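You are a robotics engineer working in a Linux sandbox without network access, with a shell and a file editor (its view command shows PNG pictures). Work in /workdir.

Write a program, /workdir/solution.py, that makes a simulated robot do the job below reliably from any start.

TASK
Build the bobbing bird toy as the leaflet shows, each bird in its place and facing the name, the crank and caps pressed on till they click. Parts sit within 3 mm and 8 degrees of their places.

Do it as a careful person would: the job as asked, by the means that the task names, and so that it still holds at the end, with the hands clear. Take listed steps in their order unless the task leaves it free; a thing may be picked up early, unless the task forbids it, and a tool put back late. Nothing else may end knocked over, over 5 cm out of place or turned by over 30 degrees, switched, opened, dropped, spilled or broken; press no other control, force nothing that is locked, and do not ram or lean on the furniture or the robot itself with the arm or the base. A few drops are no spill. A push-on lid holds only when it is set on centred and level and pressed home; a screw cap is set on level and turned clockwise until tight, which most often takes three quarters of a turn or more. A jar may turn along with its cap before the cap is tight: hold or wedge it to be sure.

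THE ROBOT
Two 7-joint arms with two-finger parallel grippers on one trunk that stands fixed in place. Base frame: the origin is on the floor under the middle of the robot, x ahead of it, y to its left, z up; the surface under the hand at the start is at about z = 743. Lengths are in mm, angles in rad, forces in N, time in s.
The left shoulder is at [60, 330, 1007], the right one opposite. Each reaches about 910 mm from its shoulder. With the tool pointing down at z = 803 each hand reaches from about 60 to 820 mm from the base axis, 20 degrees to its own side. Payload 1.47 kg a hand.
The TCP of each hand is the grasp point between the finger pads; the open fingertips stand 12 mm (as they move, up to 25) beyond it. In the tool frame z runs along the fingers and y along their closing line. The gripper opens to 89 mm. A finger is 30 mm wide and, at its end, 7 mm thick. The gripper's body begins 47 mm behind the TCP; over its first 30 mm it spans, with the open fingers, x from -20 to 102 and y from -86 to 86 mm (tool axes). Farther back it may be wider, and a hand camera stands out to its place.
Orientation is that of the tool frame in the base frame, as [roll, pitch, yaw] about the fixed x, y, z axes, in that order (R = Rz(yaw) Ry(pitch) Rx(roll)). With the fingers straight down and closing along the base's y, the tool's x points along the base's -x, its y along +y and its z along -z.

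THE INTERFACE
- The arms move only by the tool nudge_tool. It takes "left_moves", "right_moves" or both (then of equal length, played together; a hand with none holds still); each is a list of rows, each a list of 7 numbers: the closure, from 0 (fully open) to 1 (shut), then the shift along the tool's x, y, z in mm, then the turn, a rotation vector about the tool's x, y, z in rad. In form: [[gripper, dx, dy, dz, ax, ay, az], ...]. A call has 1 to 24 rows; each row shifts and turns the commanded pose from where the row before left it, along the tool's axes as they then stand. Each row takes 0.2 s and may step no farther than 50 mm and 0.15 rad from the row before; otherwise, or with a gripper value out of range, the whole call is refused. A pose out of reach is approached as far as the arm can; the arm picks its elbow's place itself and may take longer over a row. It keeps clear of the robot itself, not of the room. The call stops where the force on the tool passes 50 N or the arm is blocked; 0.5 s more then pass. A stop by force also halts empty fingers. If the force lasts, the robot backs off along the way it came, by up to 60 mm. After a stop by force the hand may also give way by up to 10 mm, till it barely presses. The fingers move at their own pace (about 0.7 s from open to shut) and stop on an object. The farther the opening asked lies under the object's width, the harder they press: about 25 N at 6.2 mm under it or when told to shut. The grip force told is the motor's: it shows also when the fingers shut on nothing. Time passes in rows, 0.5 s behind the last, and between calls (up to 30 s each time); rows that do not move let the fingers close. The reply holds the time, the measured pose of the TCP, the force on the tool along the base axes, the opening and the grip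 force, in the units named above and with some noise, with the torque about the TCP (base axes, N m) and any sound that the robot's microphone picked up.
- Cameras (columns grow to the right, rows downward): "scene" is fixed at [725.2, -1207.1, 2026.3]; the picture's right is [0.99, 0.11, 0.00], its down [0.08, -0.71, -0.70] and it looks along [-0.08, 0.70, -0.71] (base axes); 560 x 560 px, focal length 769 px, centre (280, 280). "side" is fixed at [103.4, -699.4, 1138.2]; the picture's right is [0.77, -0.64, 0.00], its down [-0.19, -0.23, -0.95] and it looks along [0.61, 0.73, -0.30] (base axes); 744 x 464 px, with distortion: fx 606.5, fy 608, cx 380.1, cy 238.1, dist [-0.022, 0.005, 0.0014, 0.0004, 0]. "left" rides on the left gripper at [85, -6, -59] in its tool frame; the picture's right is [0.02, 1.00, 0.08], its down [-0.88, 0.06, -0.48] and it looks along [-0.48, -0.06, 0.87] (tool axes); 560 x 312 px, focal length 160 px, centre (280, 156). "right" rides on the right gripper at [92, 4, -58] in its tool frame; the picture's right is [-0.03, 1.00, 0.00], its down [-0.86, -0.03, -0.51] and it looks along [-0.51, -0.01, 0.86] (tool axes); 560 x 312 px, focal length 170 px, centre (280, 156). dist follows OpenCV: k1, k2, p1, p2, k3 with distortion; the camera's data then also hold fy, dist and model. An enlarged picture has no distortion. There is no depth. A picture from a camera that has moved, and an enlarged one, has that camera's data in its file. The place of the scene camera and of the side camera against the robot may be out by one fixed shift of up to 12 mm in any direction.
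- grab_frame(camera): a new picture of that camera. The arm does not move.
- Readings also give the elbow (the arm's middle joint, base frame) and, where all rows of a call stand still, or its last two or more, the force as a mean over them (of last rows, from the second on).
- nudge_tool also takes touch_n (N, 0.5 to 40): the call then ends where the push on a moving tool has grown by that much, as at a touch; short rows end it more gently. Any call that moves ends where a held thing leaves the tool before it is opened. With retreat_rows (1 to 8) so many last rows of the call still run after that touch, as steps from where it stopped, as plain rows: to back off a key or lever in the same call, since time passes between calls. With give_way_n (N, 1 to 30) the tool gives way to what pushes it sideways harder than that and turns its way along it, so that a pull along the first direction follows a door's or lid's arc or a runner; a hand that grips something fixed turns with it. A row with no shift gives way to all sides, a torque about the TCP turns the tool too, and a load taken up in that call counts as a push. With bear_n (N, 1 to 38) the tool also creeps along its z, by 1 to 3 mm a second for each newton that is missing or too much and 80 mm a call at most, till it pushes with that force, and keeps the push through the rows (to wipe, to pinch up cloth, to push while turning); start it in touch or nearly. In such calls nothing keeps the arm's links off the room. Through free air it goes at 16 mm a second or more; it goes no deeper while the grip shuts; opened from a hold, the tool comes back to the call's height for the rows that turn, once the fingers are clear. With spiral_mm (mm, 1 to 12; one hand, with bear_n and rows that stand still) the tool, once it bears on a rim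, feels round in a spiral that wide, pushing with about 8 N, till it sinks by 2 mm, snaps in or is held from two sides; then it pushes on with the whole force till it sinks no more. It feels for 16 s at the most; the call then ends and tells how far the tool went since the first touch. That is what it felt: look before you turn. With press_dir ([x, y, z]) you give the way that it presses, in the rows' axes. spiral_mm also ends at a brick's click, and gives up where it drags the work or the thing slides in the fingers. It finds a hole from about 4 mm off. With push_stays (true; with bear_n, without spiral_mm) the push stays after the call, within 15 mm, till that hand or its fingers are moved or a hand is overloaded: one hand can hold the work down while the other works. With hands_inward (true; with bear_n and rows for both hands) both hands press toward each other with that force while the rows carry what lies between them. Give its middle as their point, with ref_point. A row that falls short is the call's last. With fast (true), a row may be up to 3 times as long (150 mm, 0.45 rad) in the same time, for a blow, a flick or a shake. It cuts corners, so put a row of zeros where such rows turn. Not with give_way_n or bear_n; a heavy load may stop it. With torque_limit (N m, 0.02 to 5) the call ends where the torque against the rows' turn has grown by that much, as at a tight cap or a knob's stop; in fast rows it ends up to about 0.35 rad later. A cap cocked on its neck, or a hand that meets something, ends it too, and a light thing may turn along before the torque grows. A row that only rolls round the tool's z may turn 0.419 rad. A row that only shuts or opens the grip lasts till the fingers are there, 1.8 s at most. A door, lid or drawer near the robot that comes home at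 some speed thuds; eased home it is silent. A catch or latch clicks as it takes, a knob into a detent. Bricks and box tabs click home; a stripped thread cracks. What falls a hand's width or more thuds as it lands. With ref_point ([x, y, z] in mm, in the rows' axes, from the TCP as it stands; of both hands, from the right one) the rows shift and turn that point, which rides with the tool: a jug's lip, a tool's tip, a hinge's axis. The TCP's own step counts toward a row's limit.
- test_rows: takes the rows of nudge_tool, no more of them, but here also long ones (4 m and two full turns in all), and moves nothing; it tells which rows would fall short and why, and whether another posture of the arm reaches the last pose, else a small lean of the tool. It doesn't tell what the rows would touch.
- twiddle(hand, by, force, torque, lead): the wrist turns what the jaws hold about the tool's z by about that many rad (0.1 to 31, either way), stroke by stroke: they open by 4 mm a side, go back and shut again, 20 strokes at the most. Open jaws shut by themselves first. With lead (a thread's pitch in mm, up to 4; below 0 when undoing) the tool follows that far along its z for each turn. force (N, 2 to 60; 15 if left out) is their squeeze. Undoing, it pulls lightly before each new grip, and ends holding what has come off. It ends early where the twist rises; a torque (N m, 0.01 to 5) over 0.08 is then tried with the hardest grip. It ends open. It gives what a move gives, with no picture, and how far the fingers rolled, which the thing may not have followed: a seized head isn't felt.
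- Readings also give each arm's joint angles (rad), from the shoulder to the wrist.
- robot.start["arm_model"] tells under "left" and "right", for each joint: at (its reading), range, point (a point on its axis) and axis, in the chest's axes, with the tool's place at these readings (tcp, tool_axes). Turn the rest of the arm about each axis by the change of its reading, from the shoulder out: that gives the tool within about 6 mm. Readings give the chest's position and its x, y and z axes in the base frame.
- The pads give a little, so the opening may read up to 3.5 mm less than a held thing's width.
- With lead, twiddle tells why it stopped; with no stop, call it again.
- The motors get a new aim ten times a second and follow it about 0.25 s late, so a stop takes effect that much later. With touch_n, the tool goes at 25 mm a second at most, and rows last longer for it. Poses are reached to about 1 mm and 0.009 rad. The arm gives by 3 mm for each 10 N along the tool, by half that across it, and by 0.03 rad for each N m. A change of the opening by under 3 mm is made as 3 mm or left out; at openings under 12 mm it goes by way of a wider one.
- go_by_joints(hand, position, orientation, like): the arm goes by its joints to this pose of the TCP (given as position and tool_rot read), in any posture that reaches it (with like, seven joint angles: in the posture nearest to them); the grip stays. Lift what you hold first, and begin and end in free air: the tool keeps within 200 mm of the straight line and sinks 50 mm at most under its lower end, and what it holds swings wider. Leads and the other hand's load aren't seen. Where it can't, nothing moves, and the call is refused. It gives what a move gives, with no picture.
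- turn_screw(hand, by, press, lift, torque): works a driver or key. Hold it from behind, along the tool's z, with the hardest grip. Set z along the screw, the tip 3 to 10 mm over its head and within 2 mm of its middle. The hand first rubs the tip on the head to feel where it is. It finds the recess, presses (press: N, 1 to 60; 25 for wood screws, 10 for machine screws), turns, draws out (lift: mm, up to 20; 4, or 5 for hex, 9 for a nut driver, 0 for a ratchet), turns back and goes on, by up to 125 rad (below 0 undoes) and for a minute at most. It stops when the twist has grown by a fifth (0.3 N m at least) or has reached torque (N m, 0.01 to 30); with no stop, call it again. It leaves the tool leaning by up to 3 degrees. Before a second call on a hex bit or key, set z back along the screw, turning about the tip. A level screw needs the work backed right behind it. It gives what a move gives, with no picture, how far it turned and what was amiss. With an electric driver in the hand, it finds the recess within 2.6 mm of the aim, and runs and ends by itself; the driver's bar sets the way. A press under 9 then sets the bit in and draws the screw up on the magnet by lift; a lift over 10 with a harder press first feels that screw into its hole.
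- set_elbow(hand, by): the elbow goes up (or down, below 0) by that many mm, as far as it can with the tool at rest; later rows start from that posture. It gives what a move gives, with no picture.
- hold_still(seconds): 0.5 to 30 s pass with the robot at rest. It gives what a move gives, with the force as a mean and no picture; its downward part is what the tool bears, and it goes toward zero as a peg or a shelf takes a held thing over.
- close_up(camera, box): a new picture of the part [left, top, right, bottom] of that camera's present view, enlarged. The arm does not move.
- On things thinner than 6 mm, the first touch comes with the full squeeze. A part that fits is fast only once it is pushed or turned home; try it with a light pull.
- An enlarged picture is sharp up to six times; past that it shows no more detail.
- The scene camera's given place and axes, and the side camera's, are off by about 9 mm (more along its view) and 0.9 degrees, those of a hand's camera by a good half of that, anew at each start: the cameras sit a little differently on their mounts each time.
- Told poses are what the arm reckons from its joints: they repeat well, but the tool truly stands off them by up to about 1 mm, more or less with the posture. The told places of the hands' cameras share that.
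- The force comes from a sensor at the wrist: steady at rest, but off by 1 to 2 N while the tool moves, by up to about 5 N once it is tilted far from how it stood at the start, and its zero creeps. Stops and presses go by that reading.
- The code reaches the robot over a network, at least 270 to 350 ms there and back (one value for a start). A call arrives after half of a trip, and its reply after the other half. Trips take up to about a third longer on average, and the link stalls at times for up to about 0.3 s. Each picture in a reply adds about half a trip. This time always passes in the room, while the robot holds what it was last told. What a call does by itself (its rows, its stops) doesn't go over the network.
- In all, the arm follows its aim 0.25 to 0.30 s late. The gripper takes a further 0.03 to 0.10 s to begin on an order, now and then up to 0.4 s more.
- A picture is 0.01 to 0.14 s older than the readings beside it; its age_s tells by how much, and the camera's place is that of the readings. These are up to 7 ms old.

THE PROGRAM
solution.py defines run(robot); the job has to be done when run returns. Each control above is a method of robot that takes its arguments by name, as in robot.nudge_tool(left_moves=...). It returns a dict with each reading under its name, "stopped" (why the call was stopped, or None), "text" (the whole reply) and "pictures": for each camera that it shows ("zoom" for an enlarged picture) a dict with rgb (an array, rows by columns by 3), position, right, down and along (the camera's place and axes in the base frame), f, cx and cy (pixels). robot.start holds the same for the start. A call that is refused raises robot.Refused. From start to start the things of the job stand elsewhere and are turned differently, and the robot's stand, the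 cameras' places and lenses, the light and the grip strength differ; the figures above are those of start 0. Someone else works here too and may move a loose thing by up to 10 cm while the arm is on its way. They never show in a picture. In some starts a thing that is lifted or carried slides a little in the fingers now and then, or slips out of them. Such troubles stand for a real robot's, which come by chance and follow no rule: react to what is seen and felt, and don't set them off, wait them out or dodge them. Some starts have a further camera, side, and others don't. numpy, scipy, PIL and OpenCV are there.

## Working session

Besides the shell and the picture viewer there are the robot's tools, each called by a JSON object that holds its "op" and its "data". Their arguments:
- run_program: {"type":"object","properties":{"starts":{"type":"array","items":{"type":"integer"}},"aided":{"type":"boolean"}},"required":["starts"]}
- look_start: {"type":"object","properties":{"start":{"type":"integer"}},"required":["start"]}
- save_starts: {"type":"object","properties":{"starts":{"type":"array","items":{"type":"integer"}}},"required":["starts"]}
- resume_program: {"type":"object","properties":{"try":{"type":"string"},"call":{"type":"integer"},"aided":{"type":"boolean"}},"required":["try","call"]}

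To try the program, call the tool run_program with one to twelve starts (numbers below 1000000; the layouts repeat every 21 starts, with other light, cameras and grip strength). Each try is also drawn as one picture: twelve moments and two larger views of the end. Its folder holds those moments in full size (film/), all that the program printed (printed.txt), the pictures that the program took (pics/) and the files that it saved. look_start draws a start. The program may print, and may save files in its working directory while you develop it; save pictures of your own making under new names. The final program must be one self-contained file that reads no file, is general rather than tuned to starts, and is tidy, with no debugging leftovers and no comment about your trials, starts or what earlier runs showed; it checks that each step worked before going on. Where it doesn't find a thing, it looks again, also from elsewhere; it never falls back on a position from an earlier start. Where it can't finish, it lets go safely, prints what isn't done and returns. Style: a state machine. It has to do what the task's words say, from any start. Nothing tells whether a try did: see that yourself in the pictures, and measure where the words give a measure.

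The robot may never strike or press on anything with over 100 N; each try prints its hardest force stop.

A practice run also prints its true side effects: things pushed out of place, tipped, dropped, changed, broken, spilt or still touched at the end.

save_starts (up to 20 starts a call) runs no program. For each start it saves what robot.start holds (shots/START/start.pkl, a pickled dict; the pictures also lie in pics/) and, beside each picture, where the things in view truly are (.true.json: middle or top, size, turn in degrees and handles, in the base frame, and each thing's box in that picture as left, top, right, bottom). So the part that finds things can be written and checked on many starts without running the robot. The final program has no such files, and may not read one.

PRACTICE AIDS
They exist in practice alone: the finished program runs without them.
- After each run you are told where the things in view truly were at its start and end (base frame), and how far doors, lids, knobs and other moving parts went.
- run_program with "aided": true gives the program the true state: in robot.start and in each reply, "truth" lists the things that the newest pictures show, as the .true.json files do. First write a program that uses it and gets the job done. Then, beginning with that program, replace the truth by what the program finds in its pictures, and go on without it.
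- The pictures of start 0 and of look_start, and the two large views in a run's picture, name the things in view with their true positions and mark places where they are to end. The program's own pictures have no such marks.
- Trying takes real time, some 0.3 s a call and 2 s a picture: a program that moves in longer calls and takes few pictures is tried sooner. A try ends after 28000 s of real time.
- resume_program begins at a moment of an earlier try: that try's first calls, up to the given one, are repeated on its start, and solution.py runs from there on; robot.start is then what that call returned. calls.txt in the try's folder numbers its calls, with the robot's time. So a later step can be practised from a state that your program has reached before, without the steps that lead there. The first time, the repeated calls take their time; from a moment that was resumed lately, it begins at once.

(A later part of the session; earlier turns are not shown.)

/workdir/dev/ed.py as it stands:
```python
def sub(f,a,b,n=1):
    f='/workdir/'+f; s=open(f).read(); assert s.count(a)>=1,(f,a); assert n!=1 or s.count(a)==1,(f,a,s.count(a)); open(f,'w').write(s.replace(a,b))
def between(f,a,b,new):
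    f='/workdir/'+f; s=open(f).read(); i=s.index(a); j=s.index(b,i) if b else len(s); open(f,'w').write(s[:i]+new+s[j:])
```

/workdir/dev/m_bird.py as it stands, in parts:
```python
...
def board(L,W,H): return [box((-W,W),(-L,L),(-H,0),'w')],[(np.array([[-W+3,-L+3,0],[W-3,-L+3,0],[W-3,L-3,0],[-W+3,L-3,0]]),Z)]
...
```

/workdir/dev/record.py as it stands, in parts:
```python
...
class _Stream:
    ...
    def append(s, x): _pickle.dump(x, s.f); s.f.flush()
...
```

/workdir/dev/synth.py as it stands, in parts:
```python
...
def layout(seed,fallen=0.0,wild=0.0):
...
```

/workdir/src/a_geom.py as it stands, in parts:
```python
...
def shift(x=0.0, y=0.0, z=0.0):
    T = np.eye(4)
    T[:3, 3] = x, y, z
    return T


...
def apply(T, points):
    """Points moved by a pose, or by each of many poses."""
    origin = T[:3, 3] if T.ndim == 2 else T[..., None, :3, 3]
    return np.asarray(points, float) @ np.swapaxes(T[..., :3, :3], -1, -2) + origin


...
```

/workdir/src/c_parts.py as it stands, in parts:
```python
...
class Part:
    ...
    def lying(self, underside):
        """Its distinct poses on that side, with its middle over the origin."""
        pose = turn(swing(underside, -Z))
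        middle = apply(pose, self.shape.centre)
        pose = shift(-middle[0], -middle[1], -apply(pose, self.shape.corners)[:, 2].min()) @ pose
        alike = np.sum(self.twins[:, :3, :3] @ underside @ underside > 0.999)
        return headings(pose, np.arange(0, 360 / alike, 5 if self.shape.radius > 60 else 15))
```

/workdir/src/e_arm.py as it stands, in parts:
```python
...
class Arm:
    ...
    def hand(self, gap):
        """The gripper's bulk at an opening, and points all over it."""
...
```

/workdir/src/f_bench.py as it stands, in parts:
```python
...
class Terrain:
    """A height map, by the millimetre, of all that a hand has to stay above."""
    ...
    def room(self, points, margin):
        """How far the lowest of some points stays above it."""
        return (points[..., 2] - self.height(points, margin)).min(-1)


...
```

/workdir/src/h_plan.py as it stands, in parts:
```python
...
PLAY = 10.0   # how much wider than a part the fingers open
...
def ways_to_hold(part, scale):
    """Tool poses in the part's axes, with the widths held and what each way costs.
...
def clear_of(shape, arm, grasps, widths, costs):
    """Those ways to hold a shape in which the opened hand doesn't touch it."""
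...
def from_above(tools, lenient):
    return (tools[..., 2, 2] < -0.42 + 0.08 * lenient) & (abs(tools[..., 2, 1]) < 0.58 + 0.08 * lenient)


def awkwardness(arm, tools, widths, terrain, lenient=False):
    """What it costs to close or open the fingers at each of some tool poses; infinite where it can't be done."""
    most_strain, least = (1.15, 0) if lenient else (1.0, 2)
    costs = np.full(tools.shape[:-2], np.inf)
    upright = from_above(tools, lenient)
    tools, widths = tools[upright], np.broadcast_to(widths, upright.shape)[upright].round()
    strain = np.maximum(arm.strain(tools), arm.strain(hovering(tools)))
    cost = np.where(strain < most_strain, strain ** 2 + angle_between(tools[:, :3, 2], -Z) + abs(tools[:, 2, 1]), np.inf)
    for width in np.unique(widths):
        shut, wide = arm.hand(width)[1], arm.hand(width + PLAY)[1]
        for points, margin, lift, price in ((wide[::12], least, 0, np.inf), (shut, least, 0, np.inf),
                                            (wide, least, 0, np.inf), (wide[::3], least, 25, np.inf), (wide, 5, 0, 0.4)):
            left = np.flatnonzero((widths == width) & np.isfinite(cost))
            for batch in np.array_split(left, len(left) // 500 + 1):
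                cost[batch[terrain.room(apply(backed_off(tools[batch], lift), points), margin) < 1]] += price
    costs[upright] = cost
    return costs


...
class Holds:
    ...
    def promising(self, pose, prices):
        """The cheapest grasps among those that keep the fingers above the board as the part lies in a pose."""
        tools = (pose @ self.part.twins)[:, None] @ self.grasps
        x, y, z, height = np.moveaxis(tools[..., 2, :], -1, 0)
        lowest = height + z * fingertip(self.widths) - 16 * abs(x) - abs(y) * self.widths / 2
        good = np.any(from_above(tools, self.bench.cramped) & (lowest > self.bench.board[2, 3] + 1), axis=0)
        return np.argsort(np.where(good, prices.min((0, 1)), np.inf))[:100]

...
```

```bash
sleep 20; cat /tmp/x/a.txt /tmp/x/b.txt
```

```text
100 [629. -45.] ok cam cra dec cap cap rod rod rod gre red whi 11s
101 [671.   1.] BAD *cam cam cra *dec *dec *dec *dec *dec *dec *dec *dec *dec *dec *dec *dec *dec *dec *dec *dec FAIL(deck at [604. 271.] b[-70. 270.] up[0. 1. 0.] take 0.5 seat 0.2) cap cap rod rod *rod *rod rod gre red whi 63s
102 [675. -10.] ok cam cra dec cap cap rod rod rod red gre whi 10s
103 [620.  40.] BAD cam *whi cra dec cap cap rod rod *rod *rod *rod *rod *rod *rod *rod *rod *rod *rod *rod *rod *rod *rod *rod *rod FAIL(rod at [624. 320.] b[-10. 280.] up[-1. 0. 0.] take 0.2 seat 0.0) whi gre *red red 53s
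104 [623. -18.] ok cam cra dec cap cap rod rod rod gre *whi whi red 14s
105 [612.  86.] BAD cam *dec cra *dec *dec *dec *dec *dec *dec *dec *dec *dec *dec *dec *dec *dec *dec *dec *dec FAIL(deck at [506. 320.] b[-60. 250.] up[ 0. -1. 0.] take 0.5 seat 0.0) cap cap rod rod rod red *whi whi *gre gre 52s
106 [615. -18.] ok cam *cra cra dec cap cap rod rod rod gre red whi 14s
107 [647.  36.] ok cam *cra cra dec cap cap rod rod rod *red~ red gre whi 19s
108 [614.   5.] ok cam cra dec cap *cap cap rod rod rod gre whi red 22s
109 [669.  36.] ok *cam cam cra dec cap cap rod rod rod *red red *whi whi gre 22s
110 [665.   8.] BAD *cam cam cra dec cap cap rod rod rod gre FAIL(white bird at [ 816. -280.] b[ 139. -293.] up[1. 0. 0.] take inf seat 0.0) red 17s
111 [648.  10.] BAD *cam *cam *cam *cam cam cra dec cap *cap cap rod rod *rod *rod *rod *rod *rod *rod *rod *rod *rod *rod *rod *rod *rod *rod *rod *rod FAIL(rod at [ 620. -248.] b[ -10. -260.] up[-1. 0. 0.] take 0.2 seat 0.0) whi gre red 65s
112 [673.  -9.] ok cam cra dec cap cap rod rod rod *red red *whi whi *gre~ gre 18s
113 [616.   4.] BAD cam cra dec cap *cap *cap *cap *cap *cap *cap *cap *cap *cap *cap *cap *cap *cap *cap *cap *cap FAIL(cap at [547. 279.] b[-90. 270.] up[-0. 0. -1.] take 0.0 seat 0.0) rod rod rod red *whi whi gre 44s
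114 [641.  17.] ok cam cra dec cap cap rod rod rod whi~ red gre 11s
115 [651.  69.] ok cam cra dec cap cap rod rod rod *gre gre *red red whi 17s
116 [686. 132.] ok cam *cra cra dec cap cap rod rod rod red whi *gre gre 14s
117 [656. -33.] ok cam cra dec cap *cap cap rod rod rod red gre *whi~ whi 26s
118 [628.  35.] BAD cam *dec cra *dec *dec *dec *dec *dec *dec *dec *dec *dec *dec *dec *dec *dec *dec *dec *dec FAIL(deck at [501. 297.] b[-80. 280.] up[0. 1. 0.] take 0.5 seat 0.0) cap cap rod rod rod gre *red red *whi whi 62s
54 [611.  20.] ok cam cra dec cap *cap cap rod rod rod gre whi~ red 27s
63 [621.  86.] BAD cam cra dec cap *cap *cap *cap *cap *cap *cap *cap *cap *cap *cap *cap *cap *cap *cap *cap *cap FAIL(cap at [530. -23.] b[-110. -90.] up[-1. 0. 0.] take 0.0 seat 0.0) rod rod rod red *whi whi gre 87s
130 [630. -26.] BAD *cam *cam *cam cam cra dec cap *cap *cap *cap *cap *cap *cap *cap *cap *cap *cap *cap *cap *cap *cap *cap *cap FAIL(cap at [522. -5.] b[-110. 10.] up[-0. 0. -1.] take 0.0 seat 0.0) rod rod rod whi gre red 49s
131 [650. -29.] BAD cam cra dec *cap cap *cap *cap *cap *cap *cap *cap *cap *cap *cap *cap *cap *cap *cap *cap *cap *cap FAIL(cap at [572. 236.] b[-60. 270.] up[-0. 0. -1.] take 0.0 seat 0.0) rod rod rod red gre whi 38s
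132 [668. 110.] ok cam cra dec cap cap rod rod rod red whi gre 11s
133 [635.  19.] ok cam cra dec cap *cap cap rod rod rod whi gre red 20s
134 [651.  47.] ok cam cra dec cap *cap cap rod rod rod *red red gre whi 24s
135 [681.  58.] BAD *cam *cam cam *cra *cra *cra *cra *cra *cra *cra *cra *cra *cra *cra *cra *cra *cra *cra *cra FAIL(crank at [579. -18.] b[-100. -80.] up[ 0. -1. 0.] take 0.0 seat 0.5) *dec *dec *dec *dec *dec *dec *dec *dec *dec *dec *dec *dec *dec *dec *dec *dec FAIL(deck at [611. 341.] b[-80. 280.] up[ 0. -1. 0.] take 0.5 seat 0.2) cap *cap *cap *cap *cap *cap *cap *cap *cap *cap *cap *cap *cap *cap *cap *cap *cap FAIL(cap at [620. 310.] b[-70. 250.] up[-0. 0. -1.] take 0.0 seat 0.4) rod rod rod whi *gre gre *red red 184s
136 [614. -31.] ok cam *cra cra dec cap cap rod rod rod gre whi red 14s
137 [641.   6.] ok *cam cam cra dec cap *cap cap rod rod rod *whi whi gre red 31s
138 [652. 115.] BAD cam cra *dec *dec *dec *dec *dec *dec *dec *dec *dec *dec *dec *dec *dec *dec *dec *dec FAIL(deck at [607. 392.] b[-10. 280.] up[ 0. -1. 0.] take 0.5 seat 0.0) cap *cap cap rod rod rod whi red *gre gre 64s
139 [616. -44.] ok *cam *cam cam *cra cra dec cap cap rod rod rod *gre gre whi red 25s
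```

```bash
cd /workdir && python - <<'EOF'
exec(open('/workdir/dev/ed.py').read())
sub('src/h_plan.py',"points), margin) < 1]]","points), margin) < 0]]")
sub('src/h_plan.py',"(lowest > self.bench.board[2, 3] + 1)","(lowest > self.bench.board[2, 3])")
EOF
cat > /tmp/x/t12.py <<'EOF'
import sys; sys.argv=sys.argv[:1]; __name__='x'
exec(open('/workdir/dev/synth.py').read())
job=layout(63); b=job.bench; print(b.scale); arm=b.arms[0]
flat=Terrain(b.board[2,3],[])
for i in (1,3,6,7,10):
  part=b.parts[i]; G,W,C=clear_of(part.shape,arm,*ways_to_hold(part,b.scale)); ok=[]
  for u in part.undersides:
    pose=shift(560,150,b.board[2,3])@part.lying(u)[0]; tools=(pose@part.twins)[:,None]@G; good=np.zeros(len(G),bool)
    for t,k in zip(*np.nonzero(from_above(tools,False))):
        if not good[k]: good[k]=min(flat.room(apply(tools[t,k],arm.hand(W[k]+d)[1]),0) for d in (0,PLAY))>0
    ok.append(good)
  print(part.name,len(G),np.array(part.undersides).tolist()); print(np.int32(ok)@np.int32(ok).T)
  if part.kind=='cap':
    for k in np.flatnonzero(ok[0]&ok[1]): print(G[k,:3,0],G[k,:3,2],C[k])
EOF
python /tmp/x/t12.py
```

```text
0.9870059528921675
deck 1479 [[-0.0, -0.0, -1.0], [-0.0, -1.0, -0.0], [0.0, 1.0, 0.0]]
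[[556   0   0]
 [  0 161   0]
 [  0   0 160]]
red bird 1128 [[-0.0, -0.0, -1.0], [1.0, 0.0, 0.0], [-1.0, -0.0, -0.0]]
[[485   4   4]
 [  4  40   0]
 [  4   0  40]]
crank 4938 [[-0.0, -1.0, -0.0], [-0.0, -0.0, -1.0], [0.0, 0.4982838758534584, 0.8670139439850176], [1.0, 0.0, 0.0], [-1.0, -0.0, -0.0], [0.0, 1.0, 0.0]]
[[553   0   0  31  31   0]
 [  0 216   0   0   0   0]
 [  0   0 254   0   0  38]
 [ 31   0   0 393   0   1]
 [ 31   0   0   0 393   1]
 [  0   0  38   1   1 262]]
rod 285 [[-0.0, -0.0, -1.0], [1.0, 0.0, 0.0]]
[[68  5]
 [ 5 78]]
cap 540 [[-0.0, -0.0, -1.0], [1.0, 0.0, 0.0], [0.0, 0.0, 1.0]]
[[ 50   0   0]
 [  0 280   0]
 [  0   0  68]]
```

```bash
cd /workdir && grep -h -B7 -A1 'TROUBLE.*held thing' runs/*/log.txt | sed 's/  */ /g' | cut -c1-210; grep -c 'thud' runs/01[12]*/log.txt
```

```text
[262] grasp [-0.09 0.08 0.02]
 [263] 473s nudge l [726.9, 324.5, 820.5] F[-1.0, 0.0, -0.7] gap 10.0 
 [264] 475s nudge l [726.5, 324.7, 890.5] F[-1.0, -0.1, -1.4] gap 10.0 
[265] in hand rod 0.97 0.12 [-0.04 0.2 -0.02] [-0.25 -0.05 0.22]
[265] == CARRY
 [266] 478s nudge l [726.2, 324.5, 950.1] F[-0.9, 0.1, -1.6] gap 10.0 
 [267] 480s go_by l [679.2, 142.0, 950.0] F[-1.9, -2.0, -1.1] gap 0.0 {'stopped': 'stopped (left hand): the held thing left the tool; the commanded pose is now the measured ', 'heard': 'thud', 'stopped (left ha
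[267] TROUBLE the left hand was stopped: stopped (left hand): the held thing left the tool; the commanded pose is now the measured one
[267] == RECOVER
--
[58] grasp [-0.29 -0.17 -0.2 ]
 [59] 86s nudge l [750.3, 180.1, 784.9] F[0.3, -0.2, 0.7] gap 31.2 
 [60] 90s nudge l [749.8, 180.4, 854.9] F[0.3, -0.2, 0.1] gap 31.2 
[61] in hand camshaft 0.82 0.4 [-0.31 -0.25 0.5 ] [-0.54 -0.46 -0.13]
[61] == CARRY
 [62] 92s nudge l [749.9, 180.6, 896.0] F[0.3, -0.4, 0.3] gap 28.5 
 [63] 93s go_by l [750.1, 180.6, 895.6] F[0.1, -0.2, 0.5] gap 0.0 {'stopped': 'stopped (left hand): the held thing left the tool; the commanded pose is now the measured ', 'stopped (left hand)': 'the held thing
[63] TROUBLE the left hand was stopped: stopped (left hand): the held thing left the tool; the commanded pose is now the measured one
[63] == RECOVER
runs/011_start0/log.txt:0
runs/011_start1/log.txt:0
runs/011_start12/log.txt:0
runs/011_start14/log.txt:0
runs/011_start23/log.txt:0
runs/011_start26/log.txt:0
runs/011_start28/log.txt:1
runs/011_start31/log.txt:0
runs/012_start0/log.txt:0
runs/012_start1/log.txt:0
runs/012_start12/log.txt:0
runs/012_start14/log.txt:0
runs/012_start23/log.txt:0
runs/012_start26/log.txt:0
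```

```bash
cd /workdir && grep -h 'short \|\] host' runs/012_start{0,12,26}/log.txt | grep -v '^ \|camshaft' | grep -v 'host .0. 0. 0.' | sed 's/  */ /g; s/\[ /[/g; s/ \]/]/g; s/short \([a-z ]*\) \([-0-9.]*\) \[[^]]*\]/\1 \2/' | awk '/host/{h=$3" "$4" "$5; next} {print $0, h; h=""}' | cut -c1-200; echo; grep -h 'in hand' runs/01[012]*/log.txt | sed 's/[][]/ /g' | awk '{n=NF; d=sqrt($(n-5)^2+$(n-3)^2); a=$(n-1); if (d>3 || a*a>25) print}' | sed 's/  */ /g' | head -20
```

```text
[285] crank -0.06 MISS 0 left tool [0.06 0.93 0.04] base [0.93 -0.06 -0.02] x [0.13 0.99 -0.] F [0.3 3.3 0.5] 
[331] deck -0.48 MISS 0 right tool [0.28 -0.35 0.48] base [0.3 -0.33 -0.48] x [-0.15 -0.99 -0.] F [-1.7 -0.5 3.9] 
[354] cap 0.24 MISS 0 right tool [0.87 0.36 -0.09] base [0.92 -0.03 0.23] x [0.92 0.36 0.16] F [-1.3 -0.2 4.5] [-0.13 -0.02 -0.]
[395] cap 7.18 MISS 0 right tool [-2.36 0.29 -6.9] base [-0.64 1.33 7.15] x [-0.5 0.7 -0.51] F [-0.5 1.4 -0.4] [0.33 -0.42 0.]
[403] cap 8.44 MISS 1 right tool [-3.53 0.75 -7.68] base [0.07 1.1 8.42] x [-0.5 0.7 -0.51] F [-0.7 -0.1 0.2] [0.21 -0.17 0.]
[409] cap 9.52 MISS 2 right tool [-5.5 -0.72 -7.75] base [-0.18 -1.08 9.47] x [-0.5 0.7 -0.51] F [-0.4 -0.3 0.7] [0.28 -0.32 0.]
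[416] cap 0.51 MISS 3 right tool [0.98 0.31 -1.22] base [-0.61 1.37 0.55] x [-0.5 0.7 -0.51] F [-2.6 -1.1 4.8] [0.29 -0.26 0.]
[447] rod 23.31 MISS 0 left tool [-11.68 -0.38 -20.19] base [-0.3 -0.35 23.33] x [-0.85 0.14 -0.51] F [0.6 0. -0.9] [0.36 -0.1 -0.24]
[453] rod 23.41 MISS 1 left tool [-11.8 -0.09 -20.21] base [0.03 -0.1 23.41] x [-0.85 0.14 -0.5] F [0. 0.2 -0.3] [0.45 -0.12 -0.39]
[460] rod 24.32 MISS 2 left tool [-12.59 -0.94 -20.81] base [0. -0.96 24.32] x [-0.85 0.14 -0.51] F [0.1 0. -0.1] [0.63 -0.24 -0.61]
[466] rod 23.11 MISS 3 left tool [-10.9 0.15 -20.41] base [-1.09 0.34 23.11] x [-0.85 0.14 -0.51] F [-0.7 0. -0.7] [0.75 -0.22 -0.73]
[472] rod 24.29 MISS 4 left tool [-14.46 -0.63 -19.67] base [2.02 -0.93 24.32] x [-0.84 0.14 -0.52] F [0.4 0.3 -0.1] [0.73 -0.01 -0.71]
[480] rod 23.7 MISS 5 left tool [-9.71 -1.33 -21.71] base [-2.17 -0.9 23.71] x [-0.87 0.13 -0.48] F [0.3 -0.1 -0.8] [0.81 0.04 -0.73]
[487] rod 23.39 MISS 6 left tool [-11.82 0.3 -20.22] base [0.66 0.24 23.41] x [-0.87 0.13 -0.48] F [0.4 -0.4 0.] [0.54 0.08 -0.56]
[493] rod 24.39 MISS 7 left tool [-12.61 -1.88 -20.92] base [0.71 -1.98 24.41] x [-0.87 0.13 -0.48] F [0.3 0.1 -0.2] [0.27 0.32 -0.41]
[499] rod 24.1 MISS 8 left tool [-9.97 0.39 -22.03] base [-1.73 0.64 24.12] x [-0.87 0.12 -0.48] F [0.4 -0.2 -0.3] [0.16 0.41 -0.34]
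[506] rod 23.07 MISS 9 left tool [-12.42 0.2 -19.51] base [1.61 0. 23.07] x [-0.87 0.12 -0.48] F [0.5 -0.1 -0.5] [0.06 0.47 -0.19]
[513] rod 24.1 MISS 10 left tool [-10.85 -3.15 -21.57] base [-1.13 -2.96 24.14] x [-0.87 0.12 -0.48] F [0.4 0.1 -0.1] [0.3 0.4 -0.24]
[564] rod -1.41 MISS 0 right tool [-0.74 0.45 1.19] base [0.43 -0.12 -1.4] x [0.13 0.86 0.49] F [0. -1.3 1.6] [0.2 0.44 -0.27]
[586] rod 1.6 MISS 0 left tool [1.85 0.43 -1.09] base [1.3 -0.64 1.65] x [0.93 -0.14 0.34] F [1.1 0.3 4.3] [-0.01 0.38 -0.31]
[607] rod -0.56 MISS 0 left tool [0.95 -0.22 0.91] base [1.23 0.03 -0.53] x [0.93 -0.14 0.34] F [-0.6 0.7 3.4] [-0.08 0.5 -0.4]
[629] red bird -1.22 MISS 0 right tool [-0.01 -0.58 1.18] base [-0. 0.59 -1.17] x [0.99 -0.15 -0.06] F [-0.8 -1. 2.9] [2.56 0.43 -0.03]
[654] white bird 0.92 MISS 0 right tool [1.93 1.05 -0.91] base [1.32 1.74 0.93] x [0.16 0.99 0.] F [-0.7 -0.2 5.] [0.3 -1.24 0.25]
[678] green bird -1.32 MISS 0 right tool [0.54 0.12 1.45] base [0.77 -0.23 -1.32] x [0.97 -0.15 0.18] F [-0.4 -0.8 2.9] [1.33 0.06 -0.]
[231] crank 0.5 MISS 0 left tool [-0.52 -0.92 0.05] base [0.97 0.43 -0.05] x [-0.1 -1. -0.] F [-0.7 4.2 2.9] 
[258] deck 0.58 MISS 0 right tool [-0.97 -0.25 -0.42] base [0.35 0.85 0.58] x [-0.11 -0.98 -0.17] F [-1.8 -1.2 3.6] 
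[295] cap 8.6 MISS 0 right tool [-0.15 -0.04 -8.6] base [-0.14 -0.1 8.6] x [-0.93 0.36 -0.03] F [-0.4 -0.3 -0.2] [0.26 -0.02 -0.]
[301] cap 9.27 MISS 1 right tool [-0.51 0.67 -9.25] base [0.44 0.4 9.27] x [-0.93 0.36 -0.03] F [-0.4 0. 0.] [0.12 -0. -0.]
[307] cap 8.4 MISS 2 right tool [-0.03 -0.18 -8.41] base [-0.29 -0.23 8.4] x [-0.93 0.36 -0.03] F [-0.1 -0.4 -0.4] [0.16 -0.07 -0.]
[313] cap 8.5 MISS 3 right tool [0.27 0.41 -8.49] base [-0.37 0.39 8.49] x [-0.93 0.36 -0.03] F [-0.4 -0.5 -0.4] [0.17 -0.08 -0.]
[319] cap 10.15 MISS 4 right tool [-1.19 1.08 -10.1] base [1.16 0.4 10.15] x [-0.93 0.36 -0.02] F [-0.4 0. 0.] [0.06 0.04 -0.]
[326] cap 1.91 MISS 5 right tool [0.83 -0.51 -1.95] base [-1.02 -0.21 1.91] x [-0.93 0.36 -0.02] F [-0.2 0.1 1.2] [0.21 -0.08 -0.]
[99] crank -0.72 MISS 0 right tool [-0.67 -0.36 0.11] base [0.45 0.62 -0.1] x [-0.13 -0.99 -0.] F [0. -3.3 -0.2] 
[125] deck -0.39 MISS 0 right tool [0.27 0.22 0.39] base [0.24 0.24 -0.39] x [0.13 0.99 -0.] F [-1.5 -0.6 3.4] 
[144] cap 7.6 MISS 0 left tool [-0.02 -0.12 -7.6] base [-0.15 -0.09 7.6] x [-0.38 0.92 0.] F [-1. 0.9 -0.6] [-0.15 0.44 -0.]
[151] cap 7.89 MISS 1 left tool [-0.54 -0.22 -7.88] base [-0.02 -0.61 7.88] x [-0.38 0.92 0.] F [-1.1 0.9 0.2] [-0.33 0.46 -0.]
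[157] cap 8.02 MISS 2 left tool [0.08 0.23 -8.02] base [0.13 0.23 8.02] x [-0.38 0.92 -0.01] F [-0.9 0.8 -0.3] [-0.28 0.41 -0.]
[164] cap 9.38 MISS 3 left tool [-1.33 0.27 -9.36] base [0.65 -1.05 9.38] x [-0.38 0.92 -0.01] F [-0.8 1.1 0.2] [-0.3 0.42 -0.]
[171] cap 1.12 MISS 4 left tool [0.21 -0.54 -1.13] base [-0.6 0. 1.12] x [-0.39 0.92 -0.02] F [-0.3 1.3 4.9] [-0.31 0.43 -0.]
[194] cap 1.28 MISS 0 right tool [0.46 -0.14 -1.28] base [-0.27 0.38 1.28] x [0.62 -0.47 0.63] F [0.1 0.4 1.4] [-0.16 -0.15 0.]
[219] rod 0.01 MISS 0 left tool [-0.28 -0.65 -0.02] base [0.19 -0.68 0.01] x [-0.99 0.13 0.] F [-1. 1.8 4.1] [-0.04 0.54 -0.69]
[241] rod -0.06 MISS 0 left tool [-0.07 0.37 0.04] base [-0.11 -0.36 -0.06] x [0.98 -0.12 0.16] F [-0.4 1.6 2.9] [-0.18 0.49 -0.54]
[260] rod 27.69 MISS 0 left tool [5.01 -0.15 -27.23] base [0.23 -0.07 27.69] x [0.98 -0.13 0.17] F [-0.1 0.9 0.2] [-0.17 0.47 -0.47]
[267] rod -0.11 MISS 1 left tool [-0.1 0.73 0.08] base [-0.18 -0.71 -0.1] x [0.98 -0.12 0.17] F [0.1 0.9 2.6] [-0.12 0.38 -0.34]
[287] red bird -1.01 MISS 0 right tool [-0.46 0.08 1.09] base [0.65 -0.01 -0.99] x [-0.98 0.13 -0.17] F [0.5 0.1 2.6] [-0.97 0.97 0.14]
[307] white bird -1.08 MISS 0 right tool [-0.64 -0.11 1.07] base [0.6 -0.18 -1.08] x [-0.99 0.11 0.02] F [0.2 -0.1 3.7] [0.61 0.15 0.09]
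[326] green bird 8.59 MISS 0 right tool [-0.84 1.06 -8.64] base [1.17 0.94 8.62] x [-0.99 0.12 0.02] F [0.2 0.3 1.1] [0.58 0.18 0.13]
[334] green bird 8.64 MISS 1 right tool [-0.22 -0.66 -8.65] base [0.39 -0.74 8.64] x [-0.99 0.13 0.03] F [0.5 0.6 1.] [1.48 0.19 0.15]
[344] green bird 8.71 MISS 2 right tool [-0.49 1.42 -8.74] base [0.94 1.28 8.72] x [-0.99 0.13 0.03] F [0.1 0.5 1.3] [1.16 0.35 0.17]
[353] green bird 8.71 MISS 3 right tool [-1.14 -0.96 -8.75] base [1.29 -1.16 8.7] x [-0.99 0.13 0.03] F [0. 0.5 1.6] [1.72 0.36 0.18]
[361] green bird 8.71 MISS 4 right tool [0.63 0.88 -8.69] base [-0.23 0.92 8.71] x [-0.99 0.13 0.03] F [0.3 0.5 1.2] [1.58 0.44 0.2]
[370] green bird -2.63 MISS 5 right tool [-1.55 0.56 2.58] base [1.53 0.37 -2.63] x [-0.99 0.13 0.03] F [0.6 0.4 2.1] [1.7 0.53 0.23]

 482 in hand white bird 0.78 -0.63 2.78 -0. -1.47 -0.65 3.31 0.55 
 77 in hand camshaft 0.71 0.02 3.27 0.04 -11.55 0.73 1.97 0.14 
 101 in hand camshaft 0.23 -8.68 6.77 -0.21 10.8 -0.65 25.8 0.58 
 172 in hand camshaft 0.84 0.42 0.15 0.05 -3.28 1.34 0.22 0.32 
 263 in hand camshaft 0.86 0.22 0.11 0.11 4.46 -3.21 0.03 0.1 
 271 in hand cap 0.94 0.36 2.63 -0.22 -1.87 0.25 -0.14 0.3 
 152 in hand camshaft 0.83 0.35 1.52 0.01 5.37 0.39 1.74 0.84 
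```

```bash
cd /workdir && ls && wc -l src/*.py dev/*.py && cat dev/build.sh && cat dev/show.sh && cat dev/ed.py
```

```text
dev
pics
runs
shots
solution.py
src
start0
v
    81 src/a_geom.py
   153 src/b_shape.py
   145 src/c_parts.py
   225 src/d_vision.py
   246 src/e_arm.py
   195 src/f_bench.py
   245 src/g_sight.py
   279 src/h_plan.py
   560 src/i_job.py
    58 dev/arm0.py
    64 dev/ba.py
    76 dev/collect.py
    52 dev/collect2.py
     4 dev/ed.py
    88 dev/env.py
    45 dev/m_bird.py
    37 dev/m_frame.py
    16 dev/m_hand.py
    43 dev/m_rest.py
    16 dev/mont.py
    24 dev/ortho.py
    56 dev/record.py
    75 dev/shapefit.py
    61 dev/synth.py
    25 dev/truth.py
  2869 total
cd /workdir; cat src/*.py dev/record.py "$@" > solution.py; python -m py_compile solution.py; rm -rf __pycache__
# usage: show.sh run pattern-from [n lines] : compact log
awk "/$2/{p=1} p" /workdir/runs/$1/log.txt | grep -v "${4:-^XXX}" | cut -c1-190 | sed 's/  */ /g; s/\[ /[/g; s/ \]/]/g' | head -${3:-40}
def sub(f,a,b,n=1):
    f='/workdir/'+f; s=open(f).read(); assert s.count(a)>=1,(f,a); assert n!=1 or s.count(a)==1,(f,a,s.count(a)); open(f,'w').write(s.replace(a,b))
def between(f,a,b,new):
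    f='/workdir/'+f; s=open(f).read(); i=s.index(a); j=s.index(b,i) if b else len(s); open(f,'w').write(s[:i]+new+s[j:])
```

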